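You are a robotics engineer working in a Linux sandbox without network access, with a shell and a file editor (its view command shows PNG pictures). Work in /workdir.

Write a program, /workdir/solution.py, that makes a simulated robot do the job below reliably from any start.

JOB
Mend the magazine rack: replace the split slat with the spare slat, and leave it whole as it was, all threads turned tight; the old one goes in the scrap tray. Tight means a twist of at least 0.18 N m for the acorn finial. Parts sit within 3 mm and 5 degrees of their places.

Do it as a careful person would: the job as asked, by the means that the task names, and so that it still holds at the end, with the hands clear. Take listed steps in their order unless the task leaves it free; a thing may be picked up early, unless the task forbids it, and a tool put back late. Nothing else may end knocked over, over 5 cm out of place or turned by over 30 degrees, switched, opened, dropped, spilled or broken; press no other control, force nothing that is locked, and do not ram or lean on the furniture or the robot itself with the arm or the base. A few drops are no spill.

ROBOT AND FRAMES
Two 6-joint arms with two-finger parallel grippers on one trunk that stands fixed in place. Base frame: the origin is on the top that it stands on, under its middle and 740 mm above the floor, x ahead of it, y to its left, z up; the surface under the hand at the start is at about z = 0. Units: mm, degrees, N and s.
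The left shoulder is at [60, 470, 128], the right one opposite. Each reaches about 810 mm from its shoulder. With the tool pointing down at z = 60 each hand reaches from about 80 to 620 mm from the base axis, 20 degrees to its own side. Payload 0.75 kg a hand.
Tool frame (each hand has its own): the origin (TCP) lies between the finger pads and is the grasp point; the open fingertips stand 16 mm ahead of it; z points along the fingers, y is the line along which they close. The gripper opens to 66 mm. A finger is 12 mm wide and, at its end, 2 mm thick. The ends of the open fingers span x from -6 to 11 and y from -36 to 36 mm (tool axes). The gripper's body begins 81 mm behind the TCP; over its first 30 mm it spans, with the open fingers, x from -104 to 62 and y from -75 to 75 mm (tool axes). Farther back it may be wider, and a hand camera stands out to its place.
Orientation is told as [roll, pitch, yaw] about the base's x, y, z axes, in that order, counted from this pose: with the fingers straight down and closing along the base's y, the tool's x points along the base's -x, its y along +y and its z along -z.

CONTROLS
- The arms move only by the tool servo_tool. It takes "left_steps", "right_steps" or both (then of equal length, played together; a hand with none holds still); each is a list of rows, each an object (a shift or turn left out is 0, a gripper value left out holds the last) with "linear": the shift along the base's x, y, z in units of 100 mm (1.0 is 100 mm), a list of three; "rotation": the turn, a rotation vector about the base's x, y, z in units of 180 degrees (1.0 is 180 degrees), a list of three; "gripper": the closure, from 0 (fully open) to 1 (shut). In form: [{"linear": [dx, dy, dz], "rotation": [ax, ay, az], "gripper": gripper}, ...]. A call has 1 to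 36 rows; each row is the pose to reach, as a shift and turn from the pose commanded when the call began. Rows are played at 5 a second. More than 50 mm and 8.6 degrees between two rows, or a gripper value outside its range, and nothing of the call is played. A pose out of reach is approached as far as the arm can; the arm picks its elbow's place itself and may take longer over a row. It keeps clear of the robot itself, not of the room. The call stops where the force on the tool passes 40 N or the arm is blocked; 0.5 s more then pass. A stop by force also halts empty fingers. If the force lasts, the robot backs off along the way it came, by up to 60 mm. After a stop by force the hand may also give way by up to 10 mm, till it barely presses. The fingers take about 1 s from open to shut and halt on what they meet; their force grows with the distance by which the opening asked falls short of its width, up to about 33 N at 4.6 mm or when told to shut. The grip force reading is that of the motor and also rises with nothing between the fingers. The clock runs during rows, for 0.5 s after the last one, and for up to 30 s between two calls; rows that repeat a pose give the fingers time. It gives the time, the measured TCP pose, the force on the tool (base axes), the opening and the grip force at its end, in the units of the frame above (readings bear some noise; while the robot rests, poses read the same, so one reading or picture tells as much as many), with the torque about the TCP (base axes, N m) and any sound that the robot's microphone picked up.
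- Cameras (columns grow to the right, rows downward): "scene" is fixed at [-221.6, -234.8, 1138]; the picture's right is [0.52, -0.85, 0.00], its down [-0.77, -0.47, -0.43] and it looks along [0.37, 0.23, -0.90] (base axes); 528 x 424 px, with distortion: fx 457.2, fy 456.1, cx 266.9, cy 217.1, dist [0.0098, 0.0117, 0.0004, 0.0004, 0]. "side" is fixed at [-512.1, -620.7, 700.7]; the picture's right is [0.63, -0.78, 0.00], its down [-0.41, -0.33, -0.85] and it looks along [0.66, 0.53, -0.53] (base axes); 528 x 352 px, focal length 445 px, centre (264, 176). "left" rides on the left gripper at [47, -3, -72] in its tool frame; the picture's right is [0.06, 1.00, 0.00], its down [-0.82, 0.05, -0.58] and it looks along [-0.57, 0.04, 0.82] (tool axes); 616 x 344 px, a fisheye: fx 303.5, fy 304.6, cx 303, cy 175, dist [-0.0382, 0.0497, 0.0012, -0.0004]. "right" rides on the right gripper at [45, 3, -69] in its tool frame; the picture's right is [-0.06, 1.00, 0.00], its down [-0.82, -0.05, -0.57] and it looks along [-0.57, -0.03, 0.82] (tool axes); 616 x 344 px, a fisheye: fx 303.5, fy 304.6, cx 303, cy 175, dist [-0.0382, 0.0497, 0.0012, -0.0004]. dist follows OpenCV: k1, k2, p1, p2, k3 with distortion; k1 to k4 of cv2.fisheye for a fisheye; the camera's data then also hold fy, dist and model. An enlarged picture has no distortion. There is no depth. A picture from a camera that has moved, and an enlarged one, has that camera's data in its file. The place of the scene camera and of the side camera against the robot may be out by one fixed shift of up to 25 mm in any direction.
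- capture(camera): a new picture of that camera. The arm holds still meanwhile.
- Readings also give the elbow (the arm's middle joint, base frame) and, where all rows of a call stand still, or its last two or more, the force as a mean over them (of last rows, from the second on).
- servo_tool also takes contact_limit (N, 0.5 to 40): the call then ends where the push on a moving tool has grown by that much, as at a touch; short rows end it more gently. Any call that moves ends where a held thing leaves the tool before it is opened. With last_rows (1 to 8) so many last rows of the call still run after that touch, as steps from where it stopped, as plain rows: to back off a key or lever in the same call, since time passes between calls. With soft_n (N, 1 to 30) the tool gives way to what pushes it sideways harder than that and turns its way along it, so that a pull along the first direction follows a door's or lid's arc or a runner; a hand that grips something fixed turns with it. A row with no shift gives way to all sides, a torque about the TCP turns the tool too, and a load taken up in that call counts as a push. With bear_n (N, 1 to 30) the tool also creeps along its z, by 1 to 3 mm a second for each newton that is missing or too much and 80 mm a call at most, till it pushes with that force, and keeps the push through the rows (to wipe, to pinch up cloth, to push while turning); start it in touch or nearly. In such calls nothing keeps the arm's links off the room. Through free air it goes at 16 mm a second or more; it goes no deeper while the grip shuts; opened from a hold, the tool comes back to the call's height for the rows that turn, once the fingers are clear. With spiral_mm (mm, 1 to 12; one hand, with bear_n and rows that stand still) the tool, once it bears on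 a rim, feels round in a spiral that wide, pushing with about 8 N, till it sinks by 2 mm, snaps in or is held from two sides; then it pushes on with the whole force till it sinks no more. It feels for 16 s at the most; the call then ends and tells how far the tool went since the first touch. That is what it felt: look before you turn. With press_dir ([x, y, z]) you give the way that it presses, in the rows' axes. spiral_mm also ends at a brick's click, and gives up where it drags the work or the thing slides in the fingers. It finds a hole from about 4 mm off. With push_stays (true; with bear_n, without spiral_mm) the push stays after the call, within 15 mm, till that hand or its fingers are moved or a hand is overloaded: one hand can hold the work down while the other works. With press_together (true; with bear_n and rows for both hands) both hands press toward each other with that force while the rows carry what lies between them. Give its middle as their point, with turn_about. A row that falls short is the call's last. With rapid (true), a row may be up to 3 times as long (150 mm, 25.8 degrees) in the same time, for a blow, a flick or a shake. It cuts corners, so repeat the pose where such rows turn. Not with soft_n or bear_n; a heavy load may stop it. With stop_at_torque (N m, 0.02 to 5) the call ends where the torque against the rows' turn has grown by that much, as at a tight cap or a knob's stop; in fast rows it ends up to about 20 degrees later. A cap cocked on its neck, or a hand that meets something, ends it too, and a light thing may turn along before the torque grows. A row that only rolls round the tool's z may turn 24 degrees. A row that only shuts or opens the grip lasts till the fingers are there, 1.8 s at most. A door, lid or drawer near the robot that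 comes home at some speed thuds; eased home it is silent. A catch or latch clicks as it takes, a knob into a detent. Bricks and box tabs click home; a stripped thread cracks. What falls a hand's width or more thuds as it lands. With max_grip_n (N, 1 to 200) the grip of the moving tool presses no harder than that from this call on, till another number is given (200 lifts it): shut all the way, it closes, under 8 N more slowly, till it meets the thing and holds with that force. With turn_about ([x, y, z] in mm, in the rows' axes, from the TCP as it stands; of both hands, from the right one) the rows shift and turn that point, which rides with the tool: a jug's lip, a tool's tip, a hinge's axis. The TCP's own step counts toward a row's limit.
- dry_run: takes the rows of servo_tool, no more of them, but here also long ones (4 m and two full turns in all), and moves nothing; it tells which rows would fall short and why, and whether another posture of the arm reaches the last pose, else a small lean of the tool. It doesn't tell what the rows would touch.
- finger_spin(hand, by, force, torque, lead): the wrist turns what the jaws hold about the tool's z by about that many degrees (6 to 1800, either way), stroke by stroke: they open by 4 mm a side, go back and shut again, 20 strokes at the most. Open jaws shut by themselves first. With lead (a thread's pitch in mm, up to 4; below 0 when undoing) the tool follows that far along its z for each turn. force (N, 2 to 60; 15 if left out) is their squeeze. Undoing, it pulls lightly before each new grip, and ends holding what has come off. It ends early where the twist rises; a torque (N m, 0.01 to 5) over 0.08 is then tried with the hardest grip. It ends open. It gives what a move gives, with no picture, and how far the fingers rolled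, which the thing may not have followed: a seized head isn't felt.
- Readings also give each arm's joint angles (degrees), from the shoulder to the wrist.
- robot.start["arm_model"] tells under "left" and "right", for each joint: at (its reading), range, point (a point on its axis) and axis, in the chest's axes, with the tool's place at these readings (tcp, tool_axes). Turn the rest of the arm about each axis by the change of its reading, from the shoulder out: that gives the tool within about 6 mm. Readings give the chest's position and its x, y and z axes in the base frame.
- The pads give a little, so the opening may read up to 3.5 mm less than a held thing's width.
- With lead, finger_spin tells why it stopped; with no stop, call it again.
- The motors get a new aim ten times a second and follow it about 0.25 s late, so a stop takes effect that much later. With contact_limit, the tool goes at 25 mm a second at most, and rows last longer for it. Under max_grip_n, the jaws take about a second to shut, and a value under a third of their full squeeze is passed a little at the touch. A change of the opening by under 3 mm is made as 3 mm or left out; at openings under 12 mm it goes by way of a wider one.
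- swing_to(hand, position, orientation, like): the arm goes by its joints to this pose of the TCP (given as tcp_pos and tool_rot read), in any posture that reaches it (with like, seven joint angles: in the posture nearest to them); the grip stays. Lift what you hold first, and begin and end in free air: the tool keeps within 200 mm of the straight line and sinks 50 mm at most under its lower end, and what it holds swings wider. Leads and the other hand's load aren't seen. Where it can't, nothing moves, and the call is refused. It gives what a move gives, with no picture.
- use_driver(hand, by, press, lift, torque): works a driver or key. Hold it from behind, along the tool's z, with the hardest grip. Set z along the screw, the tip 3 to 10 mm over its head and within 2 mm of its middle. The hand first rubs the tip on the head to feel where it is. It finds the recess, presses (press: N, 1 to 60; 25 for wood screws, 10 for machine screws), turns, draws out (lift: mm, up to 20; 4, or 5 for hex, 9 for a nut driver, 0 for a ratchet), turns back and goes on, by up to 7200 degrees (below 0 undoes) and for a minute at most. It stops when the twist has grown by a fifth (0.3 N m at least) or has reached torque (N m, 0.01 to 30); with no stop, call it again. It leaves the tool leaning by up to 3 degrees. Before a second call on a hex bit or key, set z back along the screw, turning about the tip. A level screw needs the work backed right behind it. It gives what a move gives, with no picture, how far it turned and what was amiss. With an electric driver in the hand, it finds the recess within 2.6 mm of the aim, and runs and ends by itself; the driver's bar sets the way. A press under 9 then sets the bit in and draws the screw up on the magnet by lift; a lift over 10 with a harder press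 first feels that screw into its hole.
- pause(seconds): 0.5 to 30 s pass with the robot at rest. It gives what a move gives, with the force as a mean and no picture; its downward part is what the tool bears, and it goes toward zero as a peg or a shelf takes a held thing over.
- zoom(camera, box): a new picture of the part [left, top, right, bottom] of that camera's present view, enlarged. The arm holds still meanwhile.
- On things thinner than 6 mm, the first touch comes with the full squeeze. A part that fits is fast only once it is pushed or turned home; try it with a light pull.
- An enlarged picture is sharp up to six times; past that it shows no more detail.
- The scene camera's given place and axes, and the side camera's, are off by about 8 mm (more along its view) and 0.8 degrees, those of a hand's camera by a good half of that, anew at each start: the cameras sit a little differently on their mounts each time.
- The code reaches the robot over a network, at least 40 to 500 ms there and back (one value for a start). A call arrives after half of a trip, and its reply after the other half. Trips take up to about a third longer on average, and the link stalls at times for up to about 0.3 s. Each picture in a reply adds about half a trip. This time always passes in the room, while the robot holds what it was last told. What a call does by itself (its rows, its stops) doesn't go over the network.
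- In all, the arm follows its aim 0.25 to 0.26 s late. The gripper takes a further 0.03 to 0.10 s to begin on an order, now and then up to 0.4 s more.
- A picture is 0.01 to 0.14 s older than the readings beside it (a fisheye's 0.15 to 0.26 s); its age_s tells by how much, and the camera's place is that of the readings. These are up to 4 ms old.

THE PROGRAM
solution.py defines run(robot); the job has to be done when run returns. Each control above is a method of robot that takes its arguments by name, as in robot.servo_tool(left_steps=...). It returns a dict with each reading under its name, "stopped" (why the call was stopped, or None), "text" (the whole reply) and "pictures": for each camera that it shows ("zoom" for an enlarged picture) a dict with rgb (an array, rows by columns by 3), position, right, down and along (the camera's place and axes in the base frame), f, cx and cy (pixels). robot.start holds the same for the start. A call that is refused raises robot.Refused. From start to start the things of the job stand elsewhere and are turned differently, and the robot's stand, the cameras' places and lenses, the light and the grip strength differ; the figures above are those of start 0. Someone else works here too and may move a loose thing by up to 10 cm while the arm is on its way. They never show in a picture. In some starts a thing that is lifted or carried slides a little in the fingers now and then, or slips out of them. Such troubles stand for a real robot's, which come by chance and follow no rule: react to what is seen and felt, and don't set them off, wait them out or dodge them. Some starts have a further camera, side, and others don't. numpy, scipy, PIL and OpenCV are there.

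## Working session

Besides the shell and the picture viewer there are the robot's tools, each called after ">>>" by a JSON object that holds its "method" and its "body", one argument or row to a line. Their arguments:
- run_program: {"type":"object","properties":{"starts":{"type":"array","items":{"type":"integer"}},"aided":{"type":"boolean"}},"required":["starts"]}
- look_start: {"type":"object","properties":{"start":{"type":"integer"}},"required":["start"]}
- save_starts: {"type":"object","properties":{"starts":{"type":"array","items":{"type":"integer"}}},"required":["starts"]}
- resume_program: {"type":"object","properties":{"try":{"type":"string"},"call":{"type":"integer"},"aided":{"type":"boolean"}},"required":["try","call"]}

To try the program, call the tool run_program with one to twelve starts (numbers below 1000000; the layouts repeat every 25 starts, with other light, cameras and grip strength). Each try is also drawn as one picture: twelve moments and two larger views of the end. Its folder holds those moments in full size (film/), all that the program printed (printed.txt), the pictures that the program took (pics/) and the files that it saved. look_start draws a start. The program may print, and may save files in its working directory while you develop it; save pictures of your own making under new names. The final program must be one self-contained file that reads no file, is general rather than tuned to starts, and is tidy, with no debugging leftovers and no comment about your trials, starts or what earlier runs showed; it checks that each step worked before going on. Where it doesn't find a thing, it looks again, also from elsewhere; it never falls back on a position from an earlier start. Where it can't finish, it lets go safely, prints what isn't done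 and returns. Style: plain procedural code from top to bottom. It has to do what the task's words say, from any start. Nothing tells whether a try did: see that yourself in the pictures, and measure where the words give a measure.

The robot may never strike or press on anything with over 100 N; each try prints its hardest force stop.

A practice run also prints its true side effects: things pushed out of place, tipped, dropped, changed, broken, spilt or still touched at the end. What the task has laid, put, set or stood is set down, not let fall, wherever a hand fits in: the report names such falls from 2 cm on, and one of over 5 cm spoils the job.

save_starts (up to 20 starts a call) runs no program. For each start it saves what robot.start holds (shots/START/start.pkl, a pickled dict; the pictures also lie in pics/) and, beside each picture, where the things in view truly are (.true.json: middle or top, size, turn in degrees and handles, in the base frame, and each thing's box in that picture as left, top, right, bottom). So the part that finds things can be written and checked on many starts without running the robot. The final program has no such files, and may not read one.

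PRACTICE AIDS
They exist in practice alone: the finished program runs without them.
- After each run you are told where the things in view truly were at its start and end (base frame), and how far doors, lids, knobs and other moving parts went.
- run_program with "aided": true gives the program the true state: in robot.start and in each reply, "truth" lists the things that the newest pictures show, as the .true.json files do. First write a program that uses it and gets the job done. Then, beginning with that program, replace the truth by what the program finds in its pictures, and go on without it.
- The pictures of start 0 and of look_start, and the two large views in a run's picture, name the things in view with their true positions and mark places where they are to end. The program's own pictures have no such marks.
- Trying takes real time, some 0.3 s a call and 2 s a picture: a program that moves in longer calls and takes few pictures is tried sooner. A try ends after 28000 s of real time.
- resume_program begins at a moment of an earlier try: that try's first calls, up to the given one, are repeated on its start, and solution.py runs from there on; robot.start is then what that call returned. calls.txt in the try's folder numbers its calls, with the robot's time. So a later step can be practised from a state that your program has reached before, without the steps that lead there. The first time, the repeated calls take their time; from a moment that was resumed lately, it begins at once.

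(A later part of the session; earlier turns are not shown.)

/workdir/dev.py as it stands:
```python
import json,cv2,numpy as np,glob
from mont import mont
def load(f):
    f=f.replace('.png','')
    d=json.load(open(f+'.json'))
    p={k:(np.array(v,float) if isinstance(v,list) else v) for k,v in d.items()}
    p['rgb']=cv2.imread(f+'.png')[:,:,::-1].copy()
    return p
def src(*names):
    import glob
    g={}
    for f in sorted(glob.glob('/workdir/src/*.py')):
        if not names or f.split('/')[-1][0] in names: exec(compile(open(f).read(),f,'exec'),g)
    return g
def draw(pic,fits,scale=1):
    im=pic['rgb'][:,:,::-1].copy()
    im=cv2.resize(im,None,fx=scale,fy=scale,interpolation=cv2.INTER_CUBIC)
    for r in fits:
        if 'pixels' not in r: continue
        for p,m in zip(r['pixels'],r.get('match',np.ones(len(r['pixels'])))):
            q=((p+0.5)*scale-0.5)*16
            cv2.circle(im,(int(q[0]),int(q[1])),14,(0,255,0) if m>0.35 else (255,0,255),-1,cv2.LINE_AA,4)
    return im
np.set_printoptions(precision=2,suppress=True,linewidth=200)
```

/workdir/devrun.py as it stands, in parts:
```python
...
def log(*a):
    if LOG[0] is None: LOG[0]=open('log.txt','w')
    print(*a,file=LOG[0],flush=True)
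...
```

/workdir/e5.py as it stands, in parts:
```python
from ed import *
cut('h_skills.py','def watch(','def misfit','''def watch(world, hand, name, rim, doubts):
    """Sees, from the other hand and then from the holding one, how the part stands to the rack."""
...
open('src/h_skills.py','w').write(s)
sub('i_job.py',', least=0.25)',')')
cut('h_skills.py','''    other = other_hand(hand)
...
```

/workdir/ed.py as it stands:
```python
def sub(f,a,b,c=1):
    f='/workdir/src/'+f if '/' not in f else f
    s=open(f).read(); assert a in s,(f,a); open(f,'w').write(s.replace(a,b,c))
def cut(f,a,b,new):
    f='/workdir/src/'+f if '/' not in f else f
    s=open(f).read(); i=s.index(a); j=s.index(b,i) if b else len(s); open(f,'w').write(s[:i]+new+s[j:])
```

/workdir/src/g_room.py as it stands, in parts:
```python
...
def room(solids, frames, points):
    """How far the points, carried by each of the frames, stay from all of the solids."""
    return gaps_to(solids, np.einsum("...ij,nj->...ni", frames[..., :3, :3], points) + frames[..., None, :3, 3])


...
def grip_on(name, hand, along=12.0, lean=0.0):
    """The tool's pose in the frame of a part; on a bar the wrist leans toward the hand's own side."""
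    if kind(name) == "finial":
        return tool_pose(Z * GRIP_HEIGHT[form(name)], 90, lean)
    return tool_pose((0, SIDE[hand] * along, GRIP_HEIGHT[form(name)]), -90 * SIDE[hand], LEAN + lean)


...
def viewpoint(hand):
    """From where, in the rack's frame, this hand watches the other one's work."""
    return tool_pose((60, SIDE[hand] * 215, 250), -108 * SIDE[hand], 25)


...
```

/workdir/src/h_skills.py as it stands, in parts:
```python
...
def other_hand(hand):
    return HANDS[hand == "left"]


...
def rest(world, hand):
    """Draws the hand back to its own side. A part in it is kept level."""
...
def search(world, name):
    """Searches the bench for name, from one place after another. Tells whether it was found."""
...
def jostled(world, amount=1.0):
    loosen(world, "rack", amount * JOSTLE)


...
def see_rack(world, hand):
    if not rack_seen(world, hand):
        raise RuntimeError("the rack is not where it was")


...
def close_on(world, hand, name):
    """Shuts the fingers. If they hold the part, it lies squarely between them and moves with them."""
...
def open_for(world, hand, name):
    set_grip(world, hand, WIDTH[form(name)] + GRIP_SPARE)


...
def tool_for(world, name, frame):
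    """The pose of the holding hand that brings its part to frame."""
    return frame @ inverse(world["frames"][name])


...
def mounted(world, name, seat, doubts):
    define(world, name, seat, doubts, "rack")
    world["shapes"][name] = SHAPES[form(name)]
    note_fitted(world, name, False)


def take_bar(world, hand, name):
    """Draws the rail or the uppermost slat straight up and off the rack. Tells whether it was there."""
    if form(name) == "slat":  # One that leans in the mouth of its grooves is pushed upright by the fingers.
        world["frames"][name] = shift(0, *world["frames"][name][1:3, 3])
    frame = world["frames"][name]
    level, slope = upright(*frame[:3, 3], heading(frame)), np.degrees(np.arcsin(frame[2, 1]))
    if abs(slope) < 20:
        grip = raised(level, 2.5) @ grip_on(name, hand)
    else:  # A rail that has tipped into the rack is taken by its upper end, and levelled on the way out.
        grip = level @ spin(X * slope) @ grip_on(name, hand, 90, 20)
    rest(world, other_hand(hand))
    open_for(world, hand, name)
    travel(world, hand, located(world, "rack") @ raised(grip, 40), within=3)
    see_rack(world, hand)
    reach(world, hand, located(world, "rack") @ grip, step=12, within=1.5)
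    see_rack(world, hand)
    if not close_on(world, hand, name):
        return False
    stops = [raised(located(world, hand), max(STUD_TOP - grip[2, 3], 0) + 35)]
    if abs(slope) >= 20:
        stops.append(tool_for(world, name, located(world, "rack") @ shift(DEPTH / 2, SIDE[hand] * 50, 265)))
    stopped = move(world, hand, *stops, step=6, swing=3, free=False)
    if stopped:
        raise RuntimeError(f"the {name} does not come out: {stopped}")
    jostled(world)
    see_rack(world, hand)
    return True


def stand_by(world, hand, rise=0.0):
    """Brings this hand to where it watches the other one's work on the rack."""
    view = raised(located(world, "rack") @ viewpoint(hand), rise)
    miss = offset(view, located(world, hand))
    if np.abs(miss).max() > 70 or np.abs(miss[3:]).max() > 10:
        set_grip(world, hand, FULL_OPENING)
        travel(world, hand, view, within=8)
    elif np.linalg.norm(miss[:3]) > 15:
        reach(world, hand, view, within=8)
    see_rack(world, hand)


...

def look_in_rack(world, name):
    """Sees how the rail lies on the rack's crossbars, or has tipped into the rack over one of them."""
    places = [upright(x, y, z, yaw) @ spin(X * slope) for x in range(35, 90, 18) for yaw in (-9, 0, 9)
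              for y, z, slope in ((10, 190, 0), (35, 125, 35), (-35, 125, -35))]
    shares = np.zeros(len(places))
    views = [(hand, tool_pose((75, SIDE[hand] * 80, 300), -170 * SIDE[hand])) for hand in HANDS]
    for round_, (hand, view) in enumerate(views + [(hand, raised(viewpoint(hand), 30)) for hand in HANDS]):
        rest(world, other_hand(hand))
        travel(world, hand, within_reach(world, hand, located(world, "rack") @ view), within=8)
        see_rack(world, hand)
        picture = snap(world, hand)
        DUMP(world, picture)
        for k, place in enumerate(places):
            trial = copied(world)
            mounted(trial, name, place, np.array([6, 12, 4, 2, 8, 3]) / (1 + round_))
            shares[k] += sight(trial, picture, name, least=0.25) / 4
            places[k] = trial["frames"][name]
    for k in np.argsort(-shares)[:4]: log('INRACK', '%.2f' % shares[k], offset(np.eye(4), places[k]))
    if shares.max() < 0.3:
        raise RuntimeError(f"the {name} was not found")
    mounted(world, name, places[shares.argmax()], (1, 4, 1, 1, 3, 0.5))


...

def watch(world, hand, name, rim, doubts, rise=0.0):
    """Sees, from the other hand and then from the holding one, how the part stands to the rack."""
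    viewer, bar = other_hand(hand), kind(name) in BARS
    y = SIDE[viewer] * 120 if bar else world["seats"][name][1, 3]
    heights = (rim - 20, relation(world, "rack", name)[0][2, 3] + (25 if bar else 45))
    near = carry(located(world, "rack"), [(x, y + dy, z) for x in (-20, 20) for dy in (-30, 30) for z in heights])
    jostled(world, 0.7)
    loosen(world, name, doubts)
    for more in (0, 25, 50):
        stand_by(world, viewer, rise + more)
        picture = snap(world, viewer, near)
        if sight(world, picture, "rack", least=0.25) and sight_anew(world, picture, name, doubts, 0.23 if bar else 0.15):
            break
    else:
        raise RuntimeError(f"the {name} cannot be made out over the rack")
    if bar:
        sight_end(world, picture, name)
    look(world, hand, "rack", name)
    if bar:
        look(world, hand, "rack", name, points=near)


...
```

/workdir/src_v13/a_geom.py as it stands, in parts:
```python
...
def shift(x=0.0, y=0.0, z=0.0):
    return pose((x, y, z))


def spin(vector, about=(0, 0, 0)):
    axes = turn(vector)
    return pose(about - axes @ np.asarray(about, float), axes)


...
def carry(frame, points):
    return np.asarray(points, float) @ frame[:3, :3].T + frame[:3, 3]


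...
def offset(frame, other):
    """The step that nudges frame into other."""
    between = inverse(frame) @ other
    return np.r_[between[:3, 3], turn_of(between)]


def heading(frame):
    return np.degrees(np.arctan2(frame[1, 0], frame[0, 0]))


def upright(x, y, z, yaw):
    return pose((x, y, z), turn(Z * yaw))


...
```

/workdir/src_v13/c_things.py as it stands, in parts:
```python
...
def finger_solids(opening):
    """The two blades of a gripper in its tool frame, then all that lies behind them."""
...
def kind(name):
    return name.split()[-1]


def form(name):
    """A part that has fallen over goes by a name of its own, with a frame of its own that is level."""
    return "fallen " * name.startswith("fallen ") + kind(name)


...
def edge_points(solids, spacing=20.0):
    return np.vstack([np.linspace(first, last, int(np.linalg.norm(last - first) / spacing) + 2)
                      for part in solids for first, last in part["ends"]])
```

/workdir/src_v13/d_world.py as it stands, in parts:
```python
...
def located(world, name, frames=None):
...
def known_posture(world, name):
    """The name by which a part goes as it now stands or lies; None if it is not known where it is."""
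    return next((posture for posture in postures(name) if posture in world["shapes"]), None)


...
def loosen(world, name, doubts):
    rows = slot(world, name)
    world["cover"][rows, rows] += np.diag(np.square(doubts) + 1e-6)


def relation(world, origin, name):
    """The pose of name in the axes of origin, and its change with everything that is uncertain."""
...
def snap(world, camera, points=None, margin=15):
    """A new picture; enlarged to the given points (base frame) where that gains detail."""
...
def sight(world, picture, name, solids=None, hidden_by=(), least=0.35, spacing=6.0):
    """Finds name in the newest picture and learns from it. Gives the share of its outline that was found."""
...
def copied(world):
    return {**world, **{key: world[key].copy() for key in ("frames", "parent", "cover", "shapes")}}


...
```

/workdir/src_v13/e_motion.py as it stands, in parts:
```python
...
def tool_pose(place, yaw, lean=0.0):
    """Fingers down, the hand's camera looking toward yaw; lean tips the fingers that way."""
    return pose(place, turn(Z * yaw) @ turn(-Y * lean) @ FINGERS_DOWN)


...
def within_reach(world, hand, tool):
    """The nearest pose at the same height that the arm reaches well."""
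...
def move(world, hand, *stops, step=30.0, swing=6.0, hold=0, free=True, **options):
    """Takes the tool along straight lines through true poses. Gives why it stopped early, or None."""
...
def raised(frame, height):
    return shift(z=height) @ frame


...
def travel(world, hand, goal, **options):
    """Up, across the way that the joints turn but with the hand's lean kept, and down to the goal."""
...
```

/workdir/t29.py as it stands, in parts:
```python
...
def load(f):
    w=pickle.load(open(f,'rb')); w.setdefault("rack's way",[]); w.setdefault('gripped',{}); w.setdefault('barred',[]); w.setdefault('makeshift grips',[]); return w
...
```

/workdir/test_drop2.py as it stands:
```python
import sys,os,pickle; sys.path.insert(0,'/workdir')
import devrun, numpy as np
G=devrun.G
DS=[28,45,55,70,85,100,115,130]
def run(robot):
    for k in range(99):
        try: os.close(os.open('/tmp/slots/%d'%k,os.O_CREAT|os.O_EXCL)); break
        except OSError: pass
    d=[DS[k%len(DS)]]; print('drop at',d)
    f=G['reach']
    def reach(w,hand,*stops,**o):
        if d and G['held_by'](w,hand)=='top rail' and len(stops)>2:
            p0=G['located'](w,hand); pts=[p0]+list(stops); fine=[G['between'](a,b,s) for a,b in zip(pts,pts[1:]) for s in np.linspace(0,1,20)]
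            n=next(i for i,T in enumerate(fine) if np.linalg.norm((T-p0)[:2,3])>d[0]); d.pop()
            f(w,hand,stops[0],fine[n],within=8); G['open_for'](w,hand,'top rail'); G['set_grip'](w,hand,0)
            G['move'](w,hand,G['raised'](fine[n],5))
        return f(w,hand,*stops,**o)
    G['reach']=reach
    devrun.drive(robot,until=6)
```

```bash
cd /workdir && cat > t47.py <<'E'
import devrun, numpy as np, pickle, sys, json
G=devrun.G; G['TRACE']=lambda *a:None; G['log']=lambda *a:None; globals().update(G)
def recs(p):
    f=open(p,'rb'); out=[]
    while True:
        try: out.append(pickle.load(f))
        except EOFError: return out
name='top rail'
for s in sys.argv[1:]:
    R=recs('runs/048_start%s/dump.pkl'%s)[:4]
    places = [upright(x, y, z, yaw) @ spin(X * slope) for x in range(35, 90, 18) for yaw in (-9, 0, 9)
              for y, z, slope in ((10, 190, 0), (35, 125, 35), (-35, 125, -35))]
    S=np.zeros((len(places),4)); E=np.zeros((len(places),4))
    for r,(world,picture) in enumerate(R):
        for k,place in enumerate(places):
            trial=copied(world); mounted(trial,name,place,np.array([6,12,4,2,8,3])/(1+r))
            S[k,r]=sight(trial,picture,name,least=0.25); places[k]=trial['frames'][name]
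    for r,(world,picture) in enumerate(R):
        for k,place in enumerate(places):
            if S[k].mean()<0.25: continue
            trial=copied(world); mounted(trial,name,place,np.array([1.5,8,1.5,1,3,1]))
            frame = relation(trial, "picture", name)[0]
            end, *others = sorted(PIECES['rail'], key=lambda piece: np.linalg.norm(carry(frame, piece["ends"].mean((0, 1)))))
            if end is PIECES['rail'][0]: end,others=others[0],[end,others[1]]
            E[k,r]=sight(trial,picture,name,[end],others,least=0.01,spacing=3.0)
    print(s)
    for k in np.argsort(-S.mean(1))[:9]: print('  ',offset(np.eye(4),places[k]).round(0),'%.2f'%S[k].mean(),S[k],E[k])
E
(python3 t47.py 205 207 208 209 > /tmp/a.txt & python3 t47.py 202 214 215 222 > /tmp/b.txt; wait); cat /tmp/a.txt /tmp/b.txt
```

```text
205
   [ 26.  10. 190.   0.  -1.  -0.] 0.35 [0.32 0.42 0.35 0.31] [0. 0. 0. 0.]
   [ 49.  49. 135.  34.  -1.  -3.] 0.31 [0.46 0.34 0.   0.43] [0.63 0.   0.48 0.  ]
   [ 49.  49. 134.  35.  -1.  -3.] 0.31 [0.45 0.33 0.   0.44] [0.62 0.   0.51 0.  ]
   [ 48.  33. 122.  34.  -1.  -3.] 0.27 [0.39 0.31 0.   0.39] [0.42 0.   0.41 0.  ]
   [ 86.  10. 190.   0.  -0.   0.] 0.18 [0.   0.   0.27 0.44] [0. 0. 0. 0.]
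   [ 53.   9. 190.   0.   1.  -0.] 0.09 [0.   0.   0.   0.36] [0. 0. 0. 0.]
   [ 80.  47. 131.  34.   1.  -1.] 0.07 [0.29 0.   0.   0.  ] [0. 0. 0. 0.]
   [ 81.  45. 134.  34.   2.  -1.] 0.07 [0.29 0.   0.   0.  ] [0. 0. 0. 0.]
   [ 68.  10. 186.  -0.  -2.   8.] 0.07 [0.28 0.   0.   0.  ] [0. 0. 0. 0.]
207
   [ 96.  18. 115.  34.   2.   1.] 0.48 [0.74 0.74 0.   0.46] [0.58 0.   0.   0.  ]
   [ 97.  26. 119.  36.  -4.  -1.] 0.47 [0.68 0.76 0.   0.43] [0.54 0.   0.   0.  ]
   [ 96.  35. 124.  34.   5.   2.] 0.44 [0.61 0.78 0.   0.38] [0.38 0.   0.   0.  ]
   [ 65.  37. 123.  36.  -2.  -0.] 0.44 [0.54 0.38 0.31 0.53] [0.64 0.   0.47 0.  ]
   [ 65.  37. 123.  36.  -2.  -0.] 0.44 [0.54 0.38 0.31 0.53] [0.64 0.   0.48 0.  ]
   [ 65.  37. 123.  36.  -2.  -0.] 0.44 [0.54 0.38 0.3  0.53] [0.64 0.   0.48 0.  ]
   [ 65.  40. 123.  36.  -2.  -0.] 0.36 [0.54 0.38 0.   0.53] [0.66 0.   0.38 0.  ]
   [ 65.  40. 123.  36.  -2.  -0.] 0.36 [0.54 0.38 0.   0.53] [0.66 0.   0.42 0.  ]
   [ 27.  10. 192.  -0.   3.  -0.] 0.35 [0.36 0.4  0.33 0.31] [0. 0. 0. 0.]
208
   [ 80.  30. 118.  35.  -2.  -0.] 0.35 [0.43 0.48 0.   0.51] [0.56 0.   0.46 0.  ]
   [ 80.  30. 119.  35.  -2.  -0.] 0.35 [0.43 0.48 0.   0.5 ] [0.56 0.   0.41 0.  ]
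   [ 80.  29. 119.  35.  -2.  -0.] 0.35 [0.42 0.47 0.   0.5 ] [0.56 0.   0.47 0.  ]
   [ 80.  30. 118.  35.  -2.  -0.] 0.35 [0.43 0.47 0.   0.49] [0.57 0.   0.41 0.  ]
   [ 80.  29. 119.  35.  -2.  -0.] 0.35 [0.42 0.47 0.   0.51] [0.56 0.   0.49 0.  ]
   [ 28.   4. 194.  -0.  -0.   0.] 0.34 [0.39 0.42 0.26 0.3 ] [0. 0. 0. 0.]
   [ 86.   8. 190.  -0.   3.   4.] 0.14 [0.28 0.27 0.   0.  ] [0. 0. 0. 0.]
   [ 75.   5. 191.   1.  -2.  -1.] 0.13 [0.26 0.   0.   0.28] [0. 0. 0. 0.]
   [ 49.   4. 192.  -0.  -1.   0.] 0.13 [0.26 0.26 0.   0.  ] [0. 0. 0. 0.]
209
   [ 69.  12. 188.  -1.   0.   1.] 0.61 [0.65 0.58 0.61 0.59] [0.68 0.64 0.63 0.39]
   [ 69.  12. 188.  -1.   0.   1.] 0.61 [0.66 0.56 0.61 0.59] [0.68 0.63 0.62 0.4 ]
   [ 69.  10. 187.  -0.   0.   1.] 0.58 [0.64 0.58 0.61 0.5 ] [0.6  0.63 0.63 0.39]
   [ 69.  10. 187.  -0.   0.   1.] 0.58 [0.65 0.58 0.61 0.49] [0.66 0.63 0.63 0.39]
   [ 69.  10. 187.  -0.   0.   1.] 0.57 [0.57 0.58 0.62 0.51] [0.6  0.63 0.62 0.41]
   [ 69.  10. 187.  -0.   0.   1.] 0.57 [0.59 0.58 0.61 0.49] [0.66 0.63 0.64 0.38]
   [ 68.  26. 187.  -1.   0.   1.] 0.54 [0.58 0.57 0.45 0.56] [0.46 0.54 0.65 0.3 ]
   [ 28.  17. 193.   3.   0.  -2.] 0.40 [0.44 0.5  0.35 0.31] [0.33 0.   0.   0.  ]
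   [ 28.  22. 193.   1.  -1.  -1.] 0.39 [0.44 0.45 0.33 0.33] [0.35 0.   0.   0.  ]
202
   [ 52.  31. 121.  35.  -0.  -4.] 0.41 [0.51 0.39 0.36 0.37] [0.6  0.   0.53 0.  ]
   [ 52.  31. 121.  35.  -0.  -4.] 0.41 [0.51 0.39 0.36 0.37] [0.6  0.   0.53 0.  ]
   [ 52.  31. 121.  35.  -0.  -4.] 0.41 [0.51 0.39 0.36 0.37] [0.6  0.   0.53 0.  ]
   [ 52.  31. 121.  35.  -0.  -5.] 0.41 [0.51 0.39 0.36 0.37] [0.6  0.   0.53 0.  ]
   [ 26.   8. 190.  -0.  -5.  -0.] 0.35 [0.38 0.37 0.32 0.32] [0. 0. 0. 0.]
   [ 52.  33. 121.  34.  -1.  -5.] 0.33 [0.51 0.39 0.   0.4 ] [0.63 0.   0.45 0.  ]
   [ 97.   1. 189.   0.   1.   3.] 0.25 [0.58 0.42 0.   0.  ] [0. 0. 0. 0.]
   [ 84.  32. 124.  35.  -5.  -6.] 0.23 [0.35 0.33 0.   0.26] [0. 0. 0. 0.]
   [ 64.  16. 190.   1.  -0.   2.] 0.23 [0.31 0.3  0.   0.29] [0. 0. 0. 0.]
214
   [ 45.  18. 190.   0.  -2.   0.] 0.47 [0.49 0.5  0.4  0.48] [0.59 0.67 0.53 0.47]
   [ 45.  18. 189.  -0.  -2.   0.] 0.44 [0.46 0.39 0.4  0.5 ] [0.6  0.71 0.53 0.48]
   [ 45.  17. 189.  -0.  -2.   0.] 0.43 [0.47 0.37 0.38 0.48] [0.61 0.66 0.53 0.47]
   [ 45.   2. 188.   1.  -1.  -0.] 0.37 [0.35 0.32 0.36 0.45] [0.44 0.81 0.   0.45]
   [ 76.  20. 189.  -0.   0.   0.] 0.15 [0.   0.26 0.36 0.  ] [0. 0. 0. 0.]
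   [ 90.  17. 190.   0.   5.   0.] 0.10 [0.   0.39 0.   0.  ] [0. 0. 0. 0.]
   [ 90.  10. 190.  -0.   1. -10.] 0.07 [0.27 0.   0.   0.  ] [0. 0. 0. 0.]
   [ 35.  35. 125.  35.   0.   0.] 0.00 [0. 0. 0. 0.] [0. 0. 0. 0.]
   [ 35.  35. 125.  35.   3.   9.] 0.00 [0. 0. 0. 0.] [0. 0. 0. 0.]
215
   [ 49.  22. 189.  -0.  -1.   0.] 0.46 [0.53 0.36 0.43 0.52] [0.71 0.   0.56 0.46]
   [ 49.  22. 188.  -0.  -1.   0.] 0.46 [0.54 0.36 0.43 0.51] [0.72 0.   0.57 0.46]
   [ 49.  22. 188.  -0.  -1.   0.] 0.45 [0.43 0.4  0.44 0.51] [0.72 0.45 0.56 0.46]
   [ 49.  21. 189.  -0.  -1.   0.] 0.43 [0.44 0.39 0.4  0.47] [0.69 0.   0.55 0.43]
   [ 81.  27. 192.   1.   0.   0.] 0.17 [0.27 0.   0.4  0.  ] [0. 0. 0. 0.]
   [ 80.  29. 190.   0.   1.   1.] 0.16 [0.27 0.   0.38 0.  ] [0. 0. 0. 0.]
   [ 30. -36. 127. -34.  -9.  14.] 0.09 [0.35 0.   0.   0.  ] [0. 0. 0. 0.]
   [ 86.  34. 125.  35.   4.  10.] 0.06 [0.   0.25 0.   0.  ] [0. 0. 0. 0.]
   [ 35.  35. 125.  35.   3.   9.] 0.00 [0. 0. 0. 0.] [0. 0. 0. 0.]
222
   [ 54.  47. 130.  36.  -2.   1.] 0.39 [0.48 0.38 0.28 0.4 ] [0.68 0.   0.44 0.  ]
   [ 54.  47. 130.  36.  -2.   1.] 0.38 [0.47 0.38 0.27 0.41] [0.68 0.   0.44 0.  ]
   [ 54.  47. 130.  36.  -2.   1.] 0.38 [0.47 0.38 0.25 0.4 ] [0.68 0.   0.44 0.  ]
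   [ 54.  47. 128.  35.  -2.   1.] 0.33 [0.48 0.38 0.   0.44] [0.44 0.   0.51 0.  ]
   [ 54.  47. 128.  35.  -2.   1.] 0.32 [0.47 0.38 0.   0.44] [0.44 0.   0.5  0.  ]
   [ 54.  42. 128.  35.  -2.   1.] 0.30 [0.45 0.35 0.   0.42] [0.63 0.   0.46 0.  ]
   [ 29.  20. 194.  -0.   2.  -0.] 0.28 [0.36 0.45 0.   0.3 ] [0.28 0.   0.   0.  ]
   [ 85.  45. 134.  36.  -3.   2.] 0.21 [0.39 0.43 0.   0.  ] [0. 0. 0. 0.]
   [ 85.  45. 134.  35.  -0.   3.] 0.18 [0.37 0.36 0.   0.  ] [0. 0. 0. 0.]
```

```bash
cd /workdir && cat > /tmp/p.py <<'E'
import sys; sys.path.insert(0,'/workdir')
from ed import sub,cut
cut('h_skills.py','def take_bar(','def stand_by(','''def grip_in_rack(world, hand, name):
    """The grip on a rail that has fallen into the rack at which the fingers keep clearest of the rack."""
    frame = world["frames"][name]
    slope = np.degrees(np.arcsin(frame[2, 1]))
    frame = upright(*frame[:3, 3], heading(frame)) @ spin(X * slope)
    ways = [(along, lean) for along in (90, 105) for lean in (20, 5, 35, -10)] if abs(slope) > 20 else [(12, 0)]
    grips = np.array([frame @ spin(Y * cant) @ grip_on(name, hand, *way) for cant in (0, 8, -8, 15, -15) for way in ways])
    fingers = edge_points(finger_solids(WIDTH["rail"] + GRIP_SPARE), 5)
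    gaps = np.min([room(world["shapes"]["rack"], grips @ shift(z=-back), fingers) for back in (0, 20)], 0)
    log('GAPS', gaps.max(), gaps.argmax())
    if gaps.max() < -6:
        raise RuntimeError(f"the fingers do not fit between the {name} and the rack")
    return grips[np.argmax(np.minimum(gaps, 0.5))]


def take_bar(world, hand, name):
    """Draws the rail or the uppermost slat straight up and off the rack. Tells whether it was there."""
    if form(name) == "slat":  # One that leans in the mouth of its grooves is pushed upright by the fingers.
        world["frames"][name] = shift(0, *world["frames"][name][1:3, 3])
    frame = world["frames"][name]
    fell_in = frame[0, 3] > 20
    grip = grip_in_rack(world, hand, name) if fell_in else raised(upright(*frame[:3, 3], heading(frame)), 2.5) @ grip_on(name, hand)
    rest(world, other_hand(hand))
    open_for(world, hand, name)
    travel(world, hand, located(world, "rack") @ grip @ shift(z=-42), within=3)
    see_rack(world, hand)
    reach(world, hand, located(world, "rack") @ grip, step=12, within=1.5)
    see_rack(world, hand)
    if not close_on(world, hand, name):
        return False
    stops = [raised(located(world, hand), max(STUD_TOP - grip[2, 3], 0) + 35)]
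    if fell_in:
        stops.append(tool_for(world, name, located(world, "rack") @ shift(DEPTH / 2, SIDE[hand] * 50, 265)))
    stopped = move(world, hand, *stops, step=6, swing=3, free=False)
    if stopped:
        raise RuntimeError(f"the {name} does not come out: {stopped}")
    jostled(world)
    see_rack(world, hand)
    return True


''')
cut('h_skills.py','def look_in_rack(','def watch(','''def nearer_end(world, name):
    """The end of a bar that is nearer to the newest picture's camera, and the other pieces of the bar."""
    frame, (middle, *ends) = relation(world, "picture", name)[0], PIECES[kind(name)]
    near, far = sorted(ends, key=lambda piece: np.linalg.norm(carry(frame, piece["ends"].mean((0, 1)))))
    return [near], [middle, far]


def look_in_rack(world, name):
    """Sees how the rail lies on the rack's crossbars, or has tipped into the rack over one of them."""
    places = [upright(x, y, z, yaw) @ spin(X * slope) for x in range(35, 90, 18) for yaw in (-9, 0, 9)
              for y, z, slope in ((10, 190, 0), (35, 125, 35), (-35, 125, -35))]
    shares, end_shares = np.zeros((2, len(places)))
    views = [(hand, tool_pose((75, SIDE[hand] * 80, 300), -170 * SIDE[hand])) for hand in HANDS]
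    for count, (hand, view) in enumerate(views + [(hand, raised(viewpoint(hand), 30)) for hand in HANDS]):
        rest(world, other_hand(hand))
        travel(world, hand, within_reach(world, hand, located(world, "rack") @ view), within=8)
        see_rack(world, hand)
        picture = snap(world, hand)
        for k, place in enumerate(places):
            trial = copied(world)
            mounted(trial, name, place, np.array([6, 12, 4, 2, 8, 3]) / (1 + count))
            shares[k] += sight(trial, picture, name, least=0.25) / 4
            if count >= len(views) and shares[k] > 0.15:  # The rack's own long edges look like the rail's, but have no such end.
                end_shares[k] += sight(trial, picture, name, *nearer_end(trial, name), least=0.3, spacing=3.0)
            places[k] = trial["frames"][name]
    scores = (shares + end_shares) * (end_shares > 0)
    log('INRACK', [('%.2f %.2f' % (shares[k], end_shares[k]), offset(np.eye(4), places[k])) for k in np.argsort(-scores)[:3]])
    if scores.max() < 0.55:
        raise RuntimeError(f"the {name} was not found")
    mounted(world, name, places[scores.argmax()], (1, 4, 1, 1, 3, 0.5))


def sight_end(world, picture, name):
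    """The sides of a bar look alike all along it, so its nearer end is checked by itself and, if need be, sought."""
    pieces = nearer_end(world, name)
    best, known = max(sight(copied(world), picture, name, *pieces, least=0.1) + 0.1, 0.35), world
    for slide in range(-48, 49, 8) if best < 0.5 else []:
        trial = copied(world)
        trial["frames"][name] = world["frames"][name] @ shift(y=slide)
        loosen(trial, name, (0, 4, 0, 0, 0, 0))
        share = sight(trial, picture, name, *pieces)
        if share > best:
            best, known = share, trial
    log('END', name, '%.2f' % best, '%.1f' % offset(located(world, name), located(known, name))[1])
    world.update(known)


''')
E
python3 /tmp/p.py && sed -n 300,330p src/h_skills.py && rm -rf /tmp/slots/* && sed -i 's/^DS=.*/DS=[70,85,130,60,78,92,108,38]/' test_drop2.py && cp test_drop2.py solution.py
```

```text
    travel(world, giver, tool_for(world, fallen, offered), within=5)
    for back, approach in ((80, travel), (35, reach), (0, reach)):
        grip = spin(-Y * 90) @ raised(grip_on(name, taker, along), back)
        approach(world, taker, located(world, fallen) @ grip, within=2.5)
        sight_anew(world, snap(world, taker), fallen, (0.3, 2, 1, 1.5, 1, 0.5), 0.25)
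    define(world, name, spin(-Y * 90), np.ones(6), fallen)
    if not close_on(world, taker, name):
        lose_track(world, name)
        raise RuntimeError(f"the {taker} hand did not get hold of the {name}")
    world["shapes"][name] = SLAT
    lose_track(world, fallen)
    open_for(world, giver, fallen)
    reach(world, giver, located(world, giver) @ shift(z=-70), step=15, within=8)
    rest(world, giver)
    see_held(world, taker, name)
    return taker


def set_down(world, hand, name, frame):
    travel(world, hand, tool_for(world, name, raised(frame, 70)), within=5)
    see_held(world, hand, name)
    lower(world, hand, name, frame)


def park(world, hand):
    name = held_by(world, hand)
    set_down(world, hand, name, parking_place(world, hand, name))
    if not see_loose(world, hand, name):
        find(world, name)
```

```bash
cd /workdir && python3 - <<'E'
from ed import sub
sub('i_job.py','''            look_in_rack(world, name)
            hand = "right" if world["frames"][name][2, 1] < -0.3 else "left"
    posture = known_posture(world, name)
    if posture and world["parent"][posture] == "rack":
''','''            look_in_rack(world, name)
    posture = known_posture(world, name)
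    if posture and world["parent"][posture] == "rack":
        if kind(name) == "rail" and world["frames"][name][2, 1] < -0.3:  # It has tipped, with its right end up.
            hand = "right"
''')
E
python3 -c "import devrun"
```

```text
(no output)
```

>>> {"method": "run_program", "body": {
  "starts": [207,208,205,203,211,216,219,224],
  "aided": true
}}

```text
start 207: the program ran to its end; ended at 652 s after 331 calls; force stops 0; side effects: wr frame was pushed out of place; picture: runs/049_start207/film.png
truly, at the start (base frame, mm): ash slat middle [128.0, -50.0, 56.0], turned -90.0 degrees; ash slat middle [128.0, -50.0, 81.0], turned -90.0 degrees; spare slat middle [192.0, -315.0, 12.0], turned 172.0 degrees; ash slat middle [128.0, -50.0, 131.0], turned -90.0 degrees; ash slat middle [128.0, -50.0, 156.0], turned -90.0 degrees; ash slat middle [128.0, -50.0, 181.0], turned -90.0 degrees; top rail middle [128.0, -50.0, 204.0], turned -90.0 degrees; acorn finial middle [128.0, 86.0, 231.0], turned -90.0 degrees; acorn finial middle [128.0, -186.0, 231.0], turned -90.0 degrees; split slat middle [128.0, -50.0, 106.0], turned -90.0 degrees; scrap top [180.0, 260.0, 4.0], turned -90.0 degrees; leaflet middle [496.0, -335.0, 133.0], turned -79.0 degrees; magazine rack middle [191.0, -50.0, 125.0], turned -90.0 degrees; scrap tray middle [180.0, 260.0, 18.0], turned -90.0 degrees
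truly, at the end (base frame, mm): ash slat middle [192.0, -16.0, 56.0], turned -93.0 degrees; ash slat middle [192.0, -16.0, 81.0], turned -93.0 degrees; spare slat middle [192.0, -315.0, 12.0], turned 172.0 degrees; ash slat middle [192.0, -16.0, 131.0], turned -93.0 degrees; ash slat middle [192.0, -16.0, 156.0], turned -93.0 degrees; ash slat middle [191.0, -16.0, 181.0], turned -93.0 degrees; top rail middle [489.0, 273.0, 8.0], turned -90.0 degrees; acorn finial middle [400.0, 262.0, 19.0], turned 152.0 degrees; acorn finial middle [323.0, -265.0, 19.0], turned -79.0 degrees; split slat middle [192.0, -16.0, 106.0], turned -93.0 degrees; scrap top [180.0, 260.0, 4.0], turned -90.0 degrees; carpenter pencil middle [589.0, 457.0, 4.0], turned -84.0 degrees; scrap tray middle [180.0, 260.0, 18.0], turned -90.0 degrees; leaflet middle [496.0, -335.0, 133.0], turned -79.0 degrees; magazine rack middle [255.0, -19.0, 125.0], turned -93.0 degrees
drop at [38]
Trying to take off the top rail: the top rail slipped out of the fingers
until 6 call 331

start 208: the program ran to its end; ended at 654 s after 315 calls; force stops 0; side effects: wr frame was pushed out of place; picture: runs/049_start208/film.png
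truly, at the start (base frame, mm): ash slat middle [128.0, -50.0, 56.0], turned -90.0 degrees; ash slat middle [128.0, -50.0, 81.0], turned -90.0 degrees; spare slat middle [248.0, -274.0, 12.0], turned 168.0 degrees; ash slat middle [128.0, -50.0, 131.0], turned -90.0 degrees; ash slat middle [128.0, -50.0, 156.0], turned -90.0 degrees; ash slat middle [128.0, -50.0, 181.0], turned -90.0 degrees; top rail middle [128.0, -50.0, 204.0], turned -90.0 degrees; acorn finial middle [128.0, 86.0, 231.0], turned -90.0 degrees; acorn finial middle [128.0, -186.0, 231.0], turned -90.0 degrees; split slat middle [128.0, -50.0, 106.0], turned -90.0 degrees; scrap top [180.0, 260.0, 4.0], turned -90.0 degrees; magazine rack middle [191.0, -50.0, 125.0], turned -90.0 degrees; leaflet middle [520.0, -453.0, 133.0], turned -89.0 degrees; scrap tray middle [180.0, 260.0, 18.0], turned -90.0 degrees
truly, at the end (base frame, mm): ash slat middle [317.0, 20.0, 56.0], turned -110.0 degrees; ash slat middle [317.0, 20.0, 81.0], turned -110.0 degrees; spare slat middle [248.0, -274.0, 12.0], turned 168.0 degrees; ash slat middle [317.0, 20.0, 131.0], turned -110.0 degrees; ash slat middle [317.0, 20.0, 156.0], turned -110.0 degrees; ash slat middle [317.0, 20.0, 181.0], turned -110.0 degrees; top rail middle [497.0, 274.0, 8.0], turned -89.0 degrees; acorn finial middle [406.0, 256.0, 19.0], turned 147.0 degrees; acorn finial middle [355.0, -353.0, 19.0], turned 108.0 degrees; split slat middle [317.0, 20.0, 106.0], turned -110.0 degrees; scrap top [180.0, 260.0, 4.0], turned -90.0 degrees; carpenter pencil middle [589.0, 457.0, 4.0], turned -84.0 degrees; scrap tray middle [180.0, 260.0, 18.0], turned -90.0 degrees; leaflet middle [520.0, -453.0, 133.0], turned -89.0 degrees; magazine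 rack middle [376.0, -2.0, 125.0], turned -110.0 degrees
drop at [70]
Trying to take off the top rail: the top rail slipped out of the fingers
until 6 call 315

start 205: the program ran to its end; ended at 755 s after 353 calls; force stops 0; side effects: wr frame was pushed out of place; picture: runs/049_start205/film.png
truly, at the start (base frame, mm): ash slat middle [128.0, -100.0, 56.0], turned -90.0 degrees; ash slat middle [128.0, -100.0, 81.0], turned -90.0 degrees; spare slat middle [261.0, -442.0, 12.0], turned 71.0 degrees; ash slat middle [128.0, -100.0, 131.0], turned -90.0 degrees; ash slat middle [128.0, -100.0, 156.0], turned -90.0 degrees; ash slat middle [128.0, -100.0, 181.0], turned -90.0 degrees; top rail middle [128.0, -100.0, 204.0], turned -90.0 degrees; acorn finial middle [128.0, 36.0, 231.0], turned -90.0 degrees; acorn finial middle [128.0, -236.0, 231.0], turned -90.0 degrees; split slat middle [128.0, -100.0, 106.0], turned -90.0 degrees; scrap top [180.0, 210.0, 4.0], turned -90.0 degrees; magazine rack middle [191.0, -100.0, 125.0], turned -90.0 degrees; leaflet middle [484.0, -344.0, 133.0], turned -82.0 degrees
truly, at the end (base frame, mm): ash slat middle [200.0, -17.0, 56.0], turned -93.0 degrees; ash slat middle [200.0, -17.0, 81.0], turned -93.0 degrees; spare slat middle [261.0, -442.0, 12.0], turned 71.0 degrees; ash slat middle [200.0, -17.0, 131.0], turned -93.0 degrees; ash slat middle [200.0, -17.0, 156.0], turned -93.0 degrees; ash slat middle [200.0, -17.0, 181.0], turned -93.0 degrees; top rail middle [290.0, 16.0, 125.0], turned -93.0 degrees; acorn finial middle [406.0, 254.0, 19.0], turned 146.0 degrees; acorn finial middle [257.0, -283.0, 19.0], turned 3.0 degrees; split slat middle [200.0, -17.0, 106.0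], turned -93.0 degrees; scrap top [180.0, 210.0, 4.0], turned -90.0 degrees; magazine rack middle [263.0, -21.0, 125.0], turned -93.0 degrees; scrap tray middle [180.0, 210.0, 18.0], turned -90.0 degrees; leaflet middle [484.0, -344.0, 133.0], turned -82.0 degrees
drop at [92]
Trying to take off the top rail: the top rail slipped out of the fingers
Trying to take off the top rail: the fingers do not fit between the top rail and the rack
Trying to take off the top rail: the fingers do not fit between the top rail and the rack
Trying to take off the top rail: the fingers do not fit between the top rail and the rack
Trying to take off the top rail: the fingers do not fit between the top rail and the rack
Trying to take off the top rail: the fingers do not fit between the top rail and the rack
Trying to take off the top rail: the fingers do not fit between the top rail and the rack
Trying to take off the top rail: the fingers do not fit between the top rail and the rack
until 6 call 353

start 203: the program ran to its end; ended at 697 s after 344 calls; force stops 0; side effects: wr frame was pushed out of place; picture: runs/049_start203/film.png
truly, at the start (base frame, mm): ash slat middle [78.0, -50.0, 56.0], turned -90.0 degrees; ash slat middle [78.0, -50.0, 81.0], turned -90.0 degrees; spare slat middle [122.0, -317.0, 12.0], turned -175.0 degrees; ash slat middle [78.0, -50.0, 131.0], turned -90.0 degrees; ash slat middle [78.0, -50.0, 156.0], turned -90.0 degrees; ash slat middle [78.0, -50.0, 181.0], turned -90.0 degrees; top rail middle [78.0, -50.0, 204.0], turned -90.0 degrees; acorn finial middle [78.0, 86.0, 231.0], turned -90.0 degrees; acorn finial middle [78.0, -186.0, 231.0], turned -90.0 degrees; split slat middle [78.0, -50.0, 106.0], turned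 -90.0 degrees; scrap top [130.0, 260.0, 4.0], turned -90.0 degrees; leaflet middle [458.0, -313.0, 133.0], turned -94.0 degrees; carpenter pencil middle [539.0, 457.0, 4.0], turned -84.0 degrees; magazine rack middle [141.0, -50.0, 125.0], turned -90.0 degrees; scrap tray middle [130.0, 260.0, 18.0], turned -90.0 degrees
truly, at the end (base frame, mm): ash slat middle [202.0, -15.0, 56.0], turned -94.0 degrees; ash slat middle [202.0, -15.0, 81.0], turned -94.0 degrees; spare slat middle [300.0, -355.0, 12.0], turned 90.0 degrees; ash slat middle [202.0, -14.0, 131.0], turned -94.0 degrees; ash slat middle [202.0, -14.0, 156.0], turned -94.0 degrees; ash slat middle [202.0, -14.0, 181.0], turned -94.0 degrees; top rail middle [273.0, 20.0, 125.0], turned -93.0 degrees; acorn finial middle [405.0, 263.0, 19.0], turned 146.0 degrees; acorn finial middle [249.0, -276.0, 19.0], turned 11.0 degrees; split slat middle [202.0, -15.0, 106.0], turned -94.0 degrees; scrap top [130.0, 260.0, 4.0], turned -90.0 degrees; magazine rack middle [265.0, -18.0, 125.0], turned -94.0 degrees; leaflet middle [458.0, -313.0, 133.0], turned -94.0 degrees; scrap tray middle [130.0, 260.0, 18.0], turned -90.0 degrees
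drop at [78]
Trying to take off the top rail: the top rail slipped out of the fingers
Trying to take off the top rail: the left arm could not move on: out of reach
Trying to take off the top rail: the left arm could not move on: out of reach
Trying to take off the top rail: the left arm could not move on: out of reach
Trying to take off the top rail: the left arm could not move on: out of reach
Trying to take off the top rail: the left arm could not move on: out of reach
Trying to take off the top rail: the left arm could not move on: out of reach
Trying to take off the top rail: the left arm could not move on: out of reach
until 6 call 344

start 211: the program ran to its end; ended at 1815 s after 694 calls; force stops 0; side effects: wr frame was pushed out of place; picture: runs/049_start211/film.png
truly, at the start (base frame, mm): ash slat middle [128.0, -100.0, 56.0], turned -90.0 degrees; ash slat middle [128.0, -100.0, 81.0], turned -90.0 degrees; spare slat middle [104.0, -324.0, 12.0], turned 180.0 degrees; ash slat middle [128.0, -100.0, 131.0], turned -90.0 degrees; ash slat middle [128.0, -100.0, 156.0], turned -90.0 degrees; ash slat middle [128.0, -100.0, 181.0], turned -90.0 degrees; top rail middle [128.0, -100.0, 204.0], turned -90.0 degrees; acorn finial middle [128.0, 36.0, 231.0], turned -90.0 degrees; acorn finial middle [128.0, -236.0, 231.0], turned -90.0 degrees; split slat middle [128.0, -100.0, 106.0], turned -90.0 degrees; scrap top [180.0, 210.0, 4.0], turned -90.0 degrees; magazine rack middle [191.0, -100.0, 125.0], turned -90.0 degrees; leaflet middle [424.0, -514.0, 133.0], turned -93.0 degrees
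truly, at the end (base frame, mm): ash slat middle [200.0, -26.0, 56.0], turned -90.0 degrees; ash slat middle [200.0, -26.0, 81.0], turned -90.0 degrees; spare slat middle [283.0, -349.0, 12.0], turned 90.0 degrees; ash slat middle [200.0, -26.0, 131.0], turned -90.0 degrees; ash slat middle [200.0, -26.0, 156.0], turned -90.0 degrees; ash slat middle [200.0, -26.0, 181.0], turned -90.0 degrees; top rail middle [224.0, 0.0, 129.0], turned -91.0 degrees; acorn finial middle [404.0, 268.0, 19.0], turned 150.0 degrees; acorn finial middle [443.0, -218.0, 19.0], turned 112.0 degrees; split slat middle [200.0, -26.0, 106.0], turned -90.0 degrees; scrap top [180.0, 210.0, 4.0], turned -90.0 degrees; magazine rack middle [263.0, -26.0, 125.0], turned -90.0 degrees; leaflet middle [424.0, -514.0, 133.0], turned -93.0 degrees; scrap tray middle [180.0, 210.0, 18.0], turned -90.0 degrees
drop at [108]
Trying to take off the top rail: the top rail slipped out of the fingers
Trying to take off the top rail: the top rail was not found
Trying to take off the top rail: the top rail was not found
Trying to take off the top rail: the top rail was not found
Trying to take off the top rail: the top rail was not found
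Trying to take off the top rail: the top rail was not found
Trying to take off the top rail: the top rail was not found
Trying to take off the top rail: the top rail was not found
until 6 call 694

start 216: the program ran to its end; ended at 803 s after 341 calls; force stops 0; side effects: wr frame was pushed out of place; picture: runs/049_start216/film.png
truly, at the start (base frame, mm): ash slat middle [78.0, -50.0, 56.0], turned -90.0 degrees; ash slat middle [78.0, -50.0, 81.0], turned -90.0 degrees; spare slat middle [52.0, -336.0, 12.0], turned 11.0 degrees; ash slat middle [78.0, -50.0, 131.0], turned -90.0 degrees; ash slat middle [78.0, -50.0, 156.0], turned -90.0 degrees; ash slat middle [78.0, -50.0, 181.0], turned -90.0 degrees; top rail middle [78.0, -50.0, 204.0], turned -90.0 degrees; acorn finial middle [78.0, 86.0, 231.0], turned -90.0 degrees; acorn finial middle [78.0, -186.0, 231.0], turned -90.0 degrees; split slat middle [78.0, -50.0, 106.0], turned -90.0 degrees; scrap top [130.0, 260.0, 4.0], turned -90.0 degrees; leaflet middle [348.0, -441.0, 133.0], turned -92.0 degrees; carpenter pencil middle [539.0, 457.0, 4.0], turned -84.0 degrees; scrap tray middle [130.0, 260.0, 18.0], turned -90.0 degrees
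truly, at the end (base frame, mm): ash slat middle [200.0, -15.0, 56.0], turned -91.0 degrees; ash slat middle [200.0, -15.0, 81.0], turned -91.0 degrees; spare slat middle [120.0, -225.0, 12.0], turned -45.0 degrees; ash slat middle [200.0, -15.0, 131.0], turned -91.0 degrees; ash slat middle [200.0, -15.0, 156.0], turned -91.0 degrees; ash slat middle [200.0, -15.0, 181.0], turned -91.0 degrees; top rail middle [284.0, 14.0, 122.0], turned -91.0 degrees; acorn finial middle [408.0, 259.0, 19.0], turned 148.0 degrees; acorn finial middle [229.0, -259.0, 19.0], turned -169.0 degrees; split slat middle [200.0, -15.0, 106.0], turned -91.0 degrees; scrap top [130.0, 260.0, 4.0], turned -90.0 degrees; leaflet middle [348.0, -441.0, 133.0], turned -92.0 degrees; magazine rack middle [263.0, -16.0, 125.0], turned -91.0 degrees; scrap tray middle [130.0, 260.0, 18.0], turned -90.0 degrees
drop at [85]
Trying to take off the top rail: the top rail slipped out of the fingers
Trying to take off the top rail: the fingers do not fit between the top rail and the rack
Trying to take off the top rail: the fingers do not fit between the top rail and the rack
Trying to take off the top rail: the fingers do not fit between the top rail and the rack
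Trying to take off the top rail: the fingers do not fit between the top rail and the rack
Trying to take off the top rail: the fingers do not fit between the top rail and the rack
Trying to take off the top rail: the fingers do not fit between the top rail and the rack
Trying to take off the top rail: the fingers do not fit between the top rail and the rack
until 6 call 341

start 219: the program ran to its end; ended at 665 s after 348 calls; force stops 0; side effects: wr frame was pushed out of place; picture: runs/049_start219/film.png
truly, at the start (base frame, mm): ash slat middle [128.0, -50.0, 56.0], turned -90.0 degrees; ash slat middle [128.0, -50.0, 81.0], turned -90.0 degrees; spare slat middle [125.0, -290.0, 12.0], turned -21.0 degrees; ash slat middle [128.0, -50.0, 131.0], turned -90.0 degrees; ash slat middle [128.0, -50.0, 156.0], turned -90.0 degrees; ash slat middle [128.0, -50.0, 181.0], turned -90.0 degrees; top rail middle [128.0, -50.0, 204.0], turned -90.0 degrees; acorn finial middle [128.0, 86.0, 231.0], turned -90.0 degrees; acorn finial middle [128.0, -186.0, 231.0], turned -90.0 degrees; split slat middle [128.0, -50.0, 106.0], turned -90.0 degrees; scrap top [180.0, 260.0, 4.0], turned -90.0 degrees; leaflet middle [507.0, -424.0, 133.0], turned -92.0 degrees; magazine rack middle [191.0, -50.0, 125.0], turned -90.0 degrees; scrap tray middle [180.0, 260.0, 18.0], turned -90.0 degrees
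truly, at the end (base frame, mm): ash slat middle [189.0, -17.0, 56.0], turned -87.0 degrees; ash slat middle [189.0, -17.0, 81.0], turned -87.0 degrees; spare slat middle [360.0, -356.0, 12.0], turned -91.0 degrees; ash slat middle [189.0, -17.0, 131.0], turned -87.0 degrees; ash slat middle [189.0, -17.0, 156.0], turned -87.0 degrees; ash slat middle [189.0, -18.0, 181.0], turned -87.0 degrees; top rail middle [487.0, 273.0, 8.0], turned -90.0 degrees; acorn finial middle [397.0, 262.0, 19.0], turned 155.0 degrees; acorn finial middle [310.0, -277.0, 19.0], turned 15.0 degrees; split slat middle [189.0, -17.0, 106.0], turned -87.0 degrees; scrap top [180.0, 260.0, 4.0], turned -90.0 degrees; carpenter pencil middle [589.0, 457.0, 4.0], turned -84.0 degrees; scrap tray middle [180.0, 260.0, 18.0], turned -90.0 degrees; leaflet middle [507.0, -424.0, 133.0], turned -92.0 degrees; magazine rack middle [252.0, -14.0, 125.0], turned -87.0 degrees
drop at [60]
Trying to take off the top rail: the top rail slipped out of the fingers
until 6 call 348

start 224: the program ran to its end; ended at 1449 s after 693 calls; force stops 0; side effects: wr frame was pushed out of place; picture: runs/049_start224/film.png
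truly, at the start (base frame, mm): ash slat middle [128.0, -50.0, 56.0], turned -90.0 degrees; ash slat middle [128.0, -50.0, 81.0], turned -90.0 degrees; spare slat middle [157.0, -314.0, 12.0], turned 179.0 degrees; ash slat middle [128.0, -50.0, 131.0], turned -90.0 degrees; ash slat middle [128.0, -50.0, 156.0], turned -90.0 degrees; ash slat middle [128.0, -50.0, 181.0], turned -90.0 degrees; top rail middle [128.0, -50.0, 204.0], turned -90.0 degrees; acorn finial middle [128.0, 86.0, 231.0], turned -90.0 degrees; acorn finial middle [128.0, -186.0, 231.0], turned -90.0 degrees; split slat middle [128.0, -50.0, 106.0], turned -90.0 degrees; scrap top [180.0, 260.0, 4.0], turned -90.0 degrees; magazine rack middle [191.0, -50.0, 125.0], turned -90.0 degrees; leaflet middle [507.0, -438.0, 133.0], turned -89.0 degrees; scrap tray middle [180.0, 260.0, 18.0], turned -90.0 degrees
truly, at the end (base frame, mm): ash slat middle [204.0, -17.0, 56.0], turned -89.0 degrees; ash slat middle [204.0, -17.0, 81.0], turned -89.0 degrees; spare slat middle [157.0, -314.0, 12.0], turned 179.0 degrees; ash slat middle [204.0, -17.0, 131.0], turned -89.0 degrees; ash slat middle [204.0, -17.0, 156.0], turned -89.0 degrees; ash slat middle [204.0, -17.0, 181.0], turned -89.0 degrees; top rail middle [325.0, 43.0, 245.0], turned -88.0 degrees; acorn finial middle [400.0, 261.0, 19.0], turned 152.0 degrees; acorn finial middle [334.0, -266.0, 19.0], turned 13.0 degrees; split slat middle [204.0, -17.0, 106.0], turned -89.0 degrees; scrap top [180.0, 260.0, 4.0], turned -90.0 degrees; magazine rack middle [267.0, -16.0, 125.0], turned -89.0 degrees; leaflet middle [507.0, -438.0, 133.0], turned -89.0 degrees; scrap tray middle [180.0, 260.0, 18.0], turned -90.0 degrees
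drop at [130]
Trying to take off the top rail: the top rail slipped out of the fingers
Trying to take off the top rail: the top rail was not found
Trying to take off the top rail: the top rail was not found
Trying to take off the top rail: the top rail was not found
Trying to take off the top rail: the top rail was not found
Trying to take off the top rail: the top rail was not found
Trying to take off the top rail: the top rail was not found
Trying to take off the top rail: the top rail was not found
until 6 call 693
```

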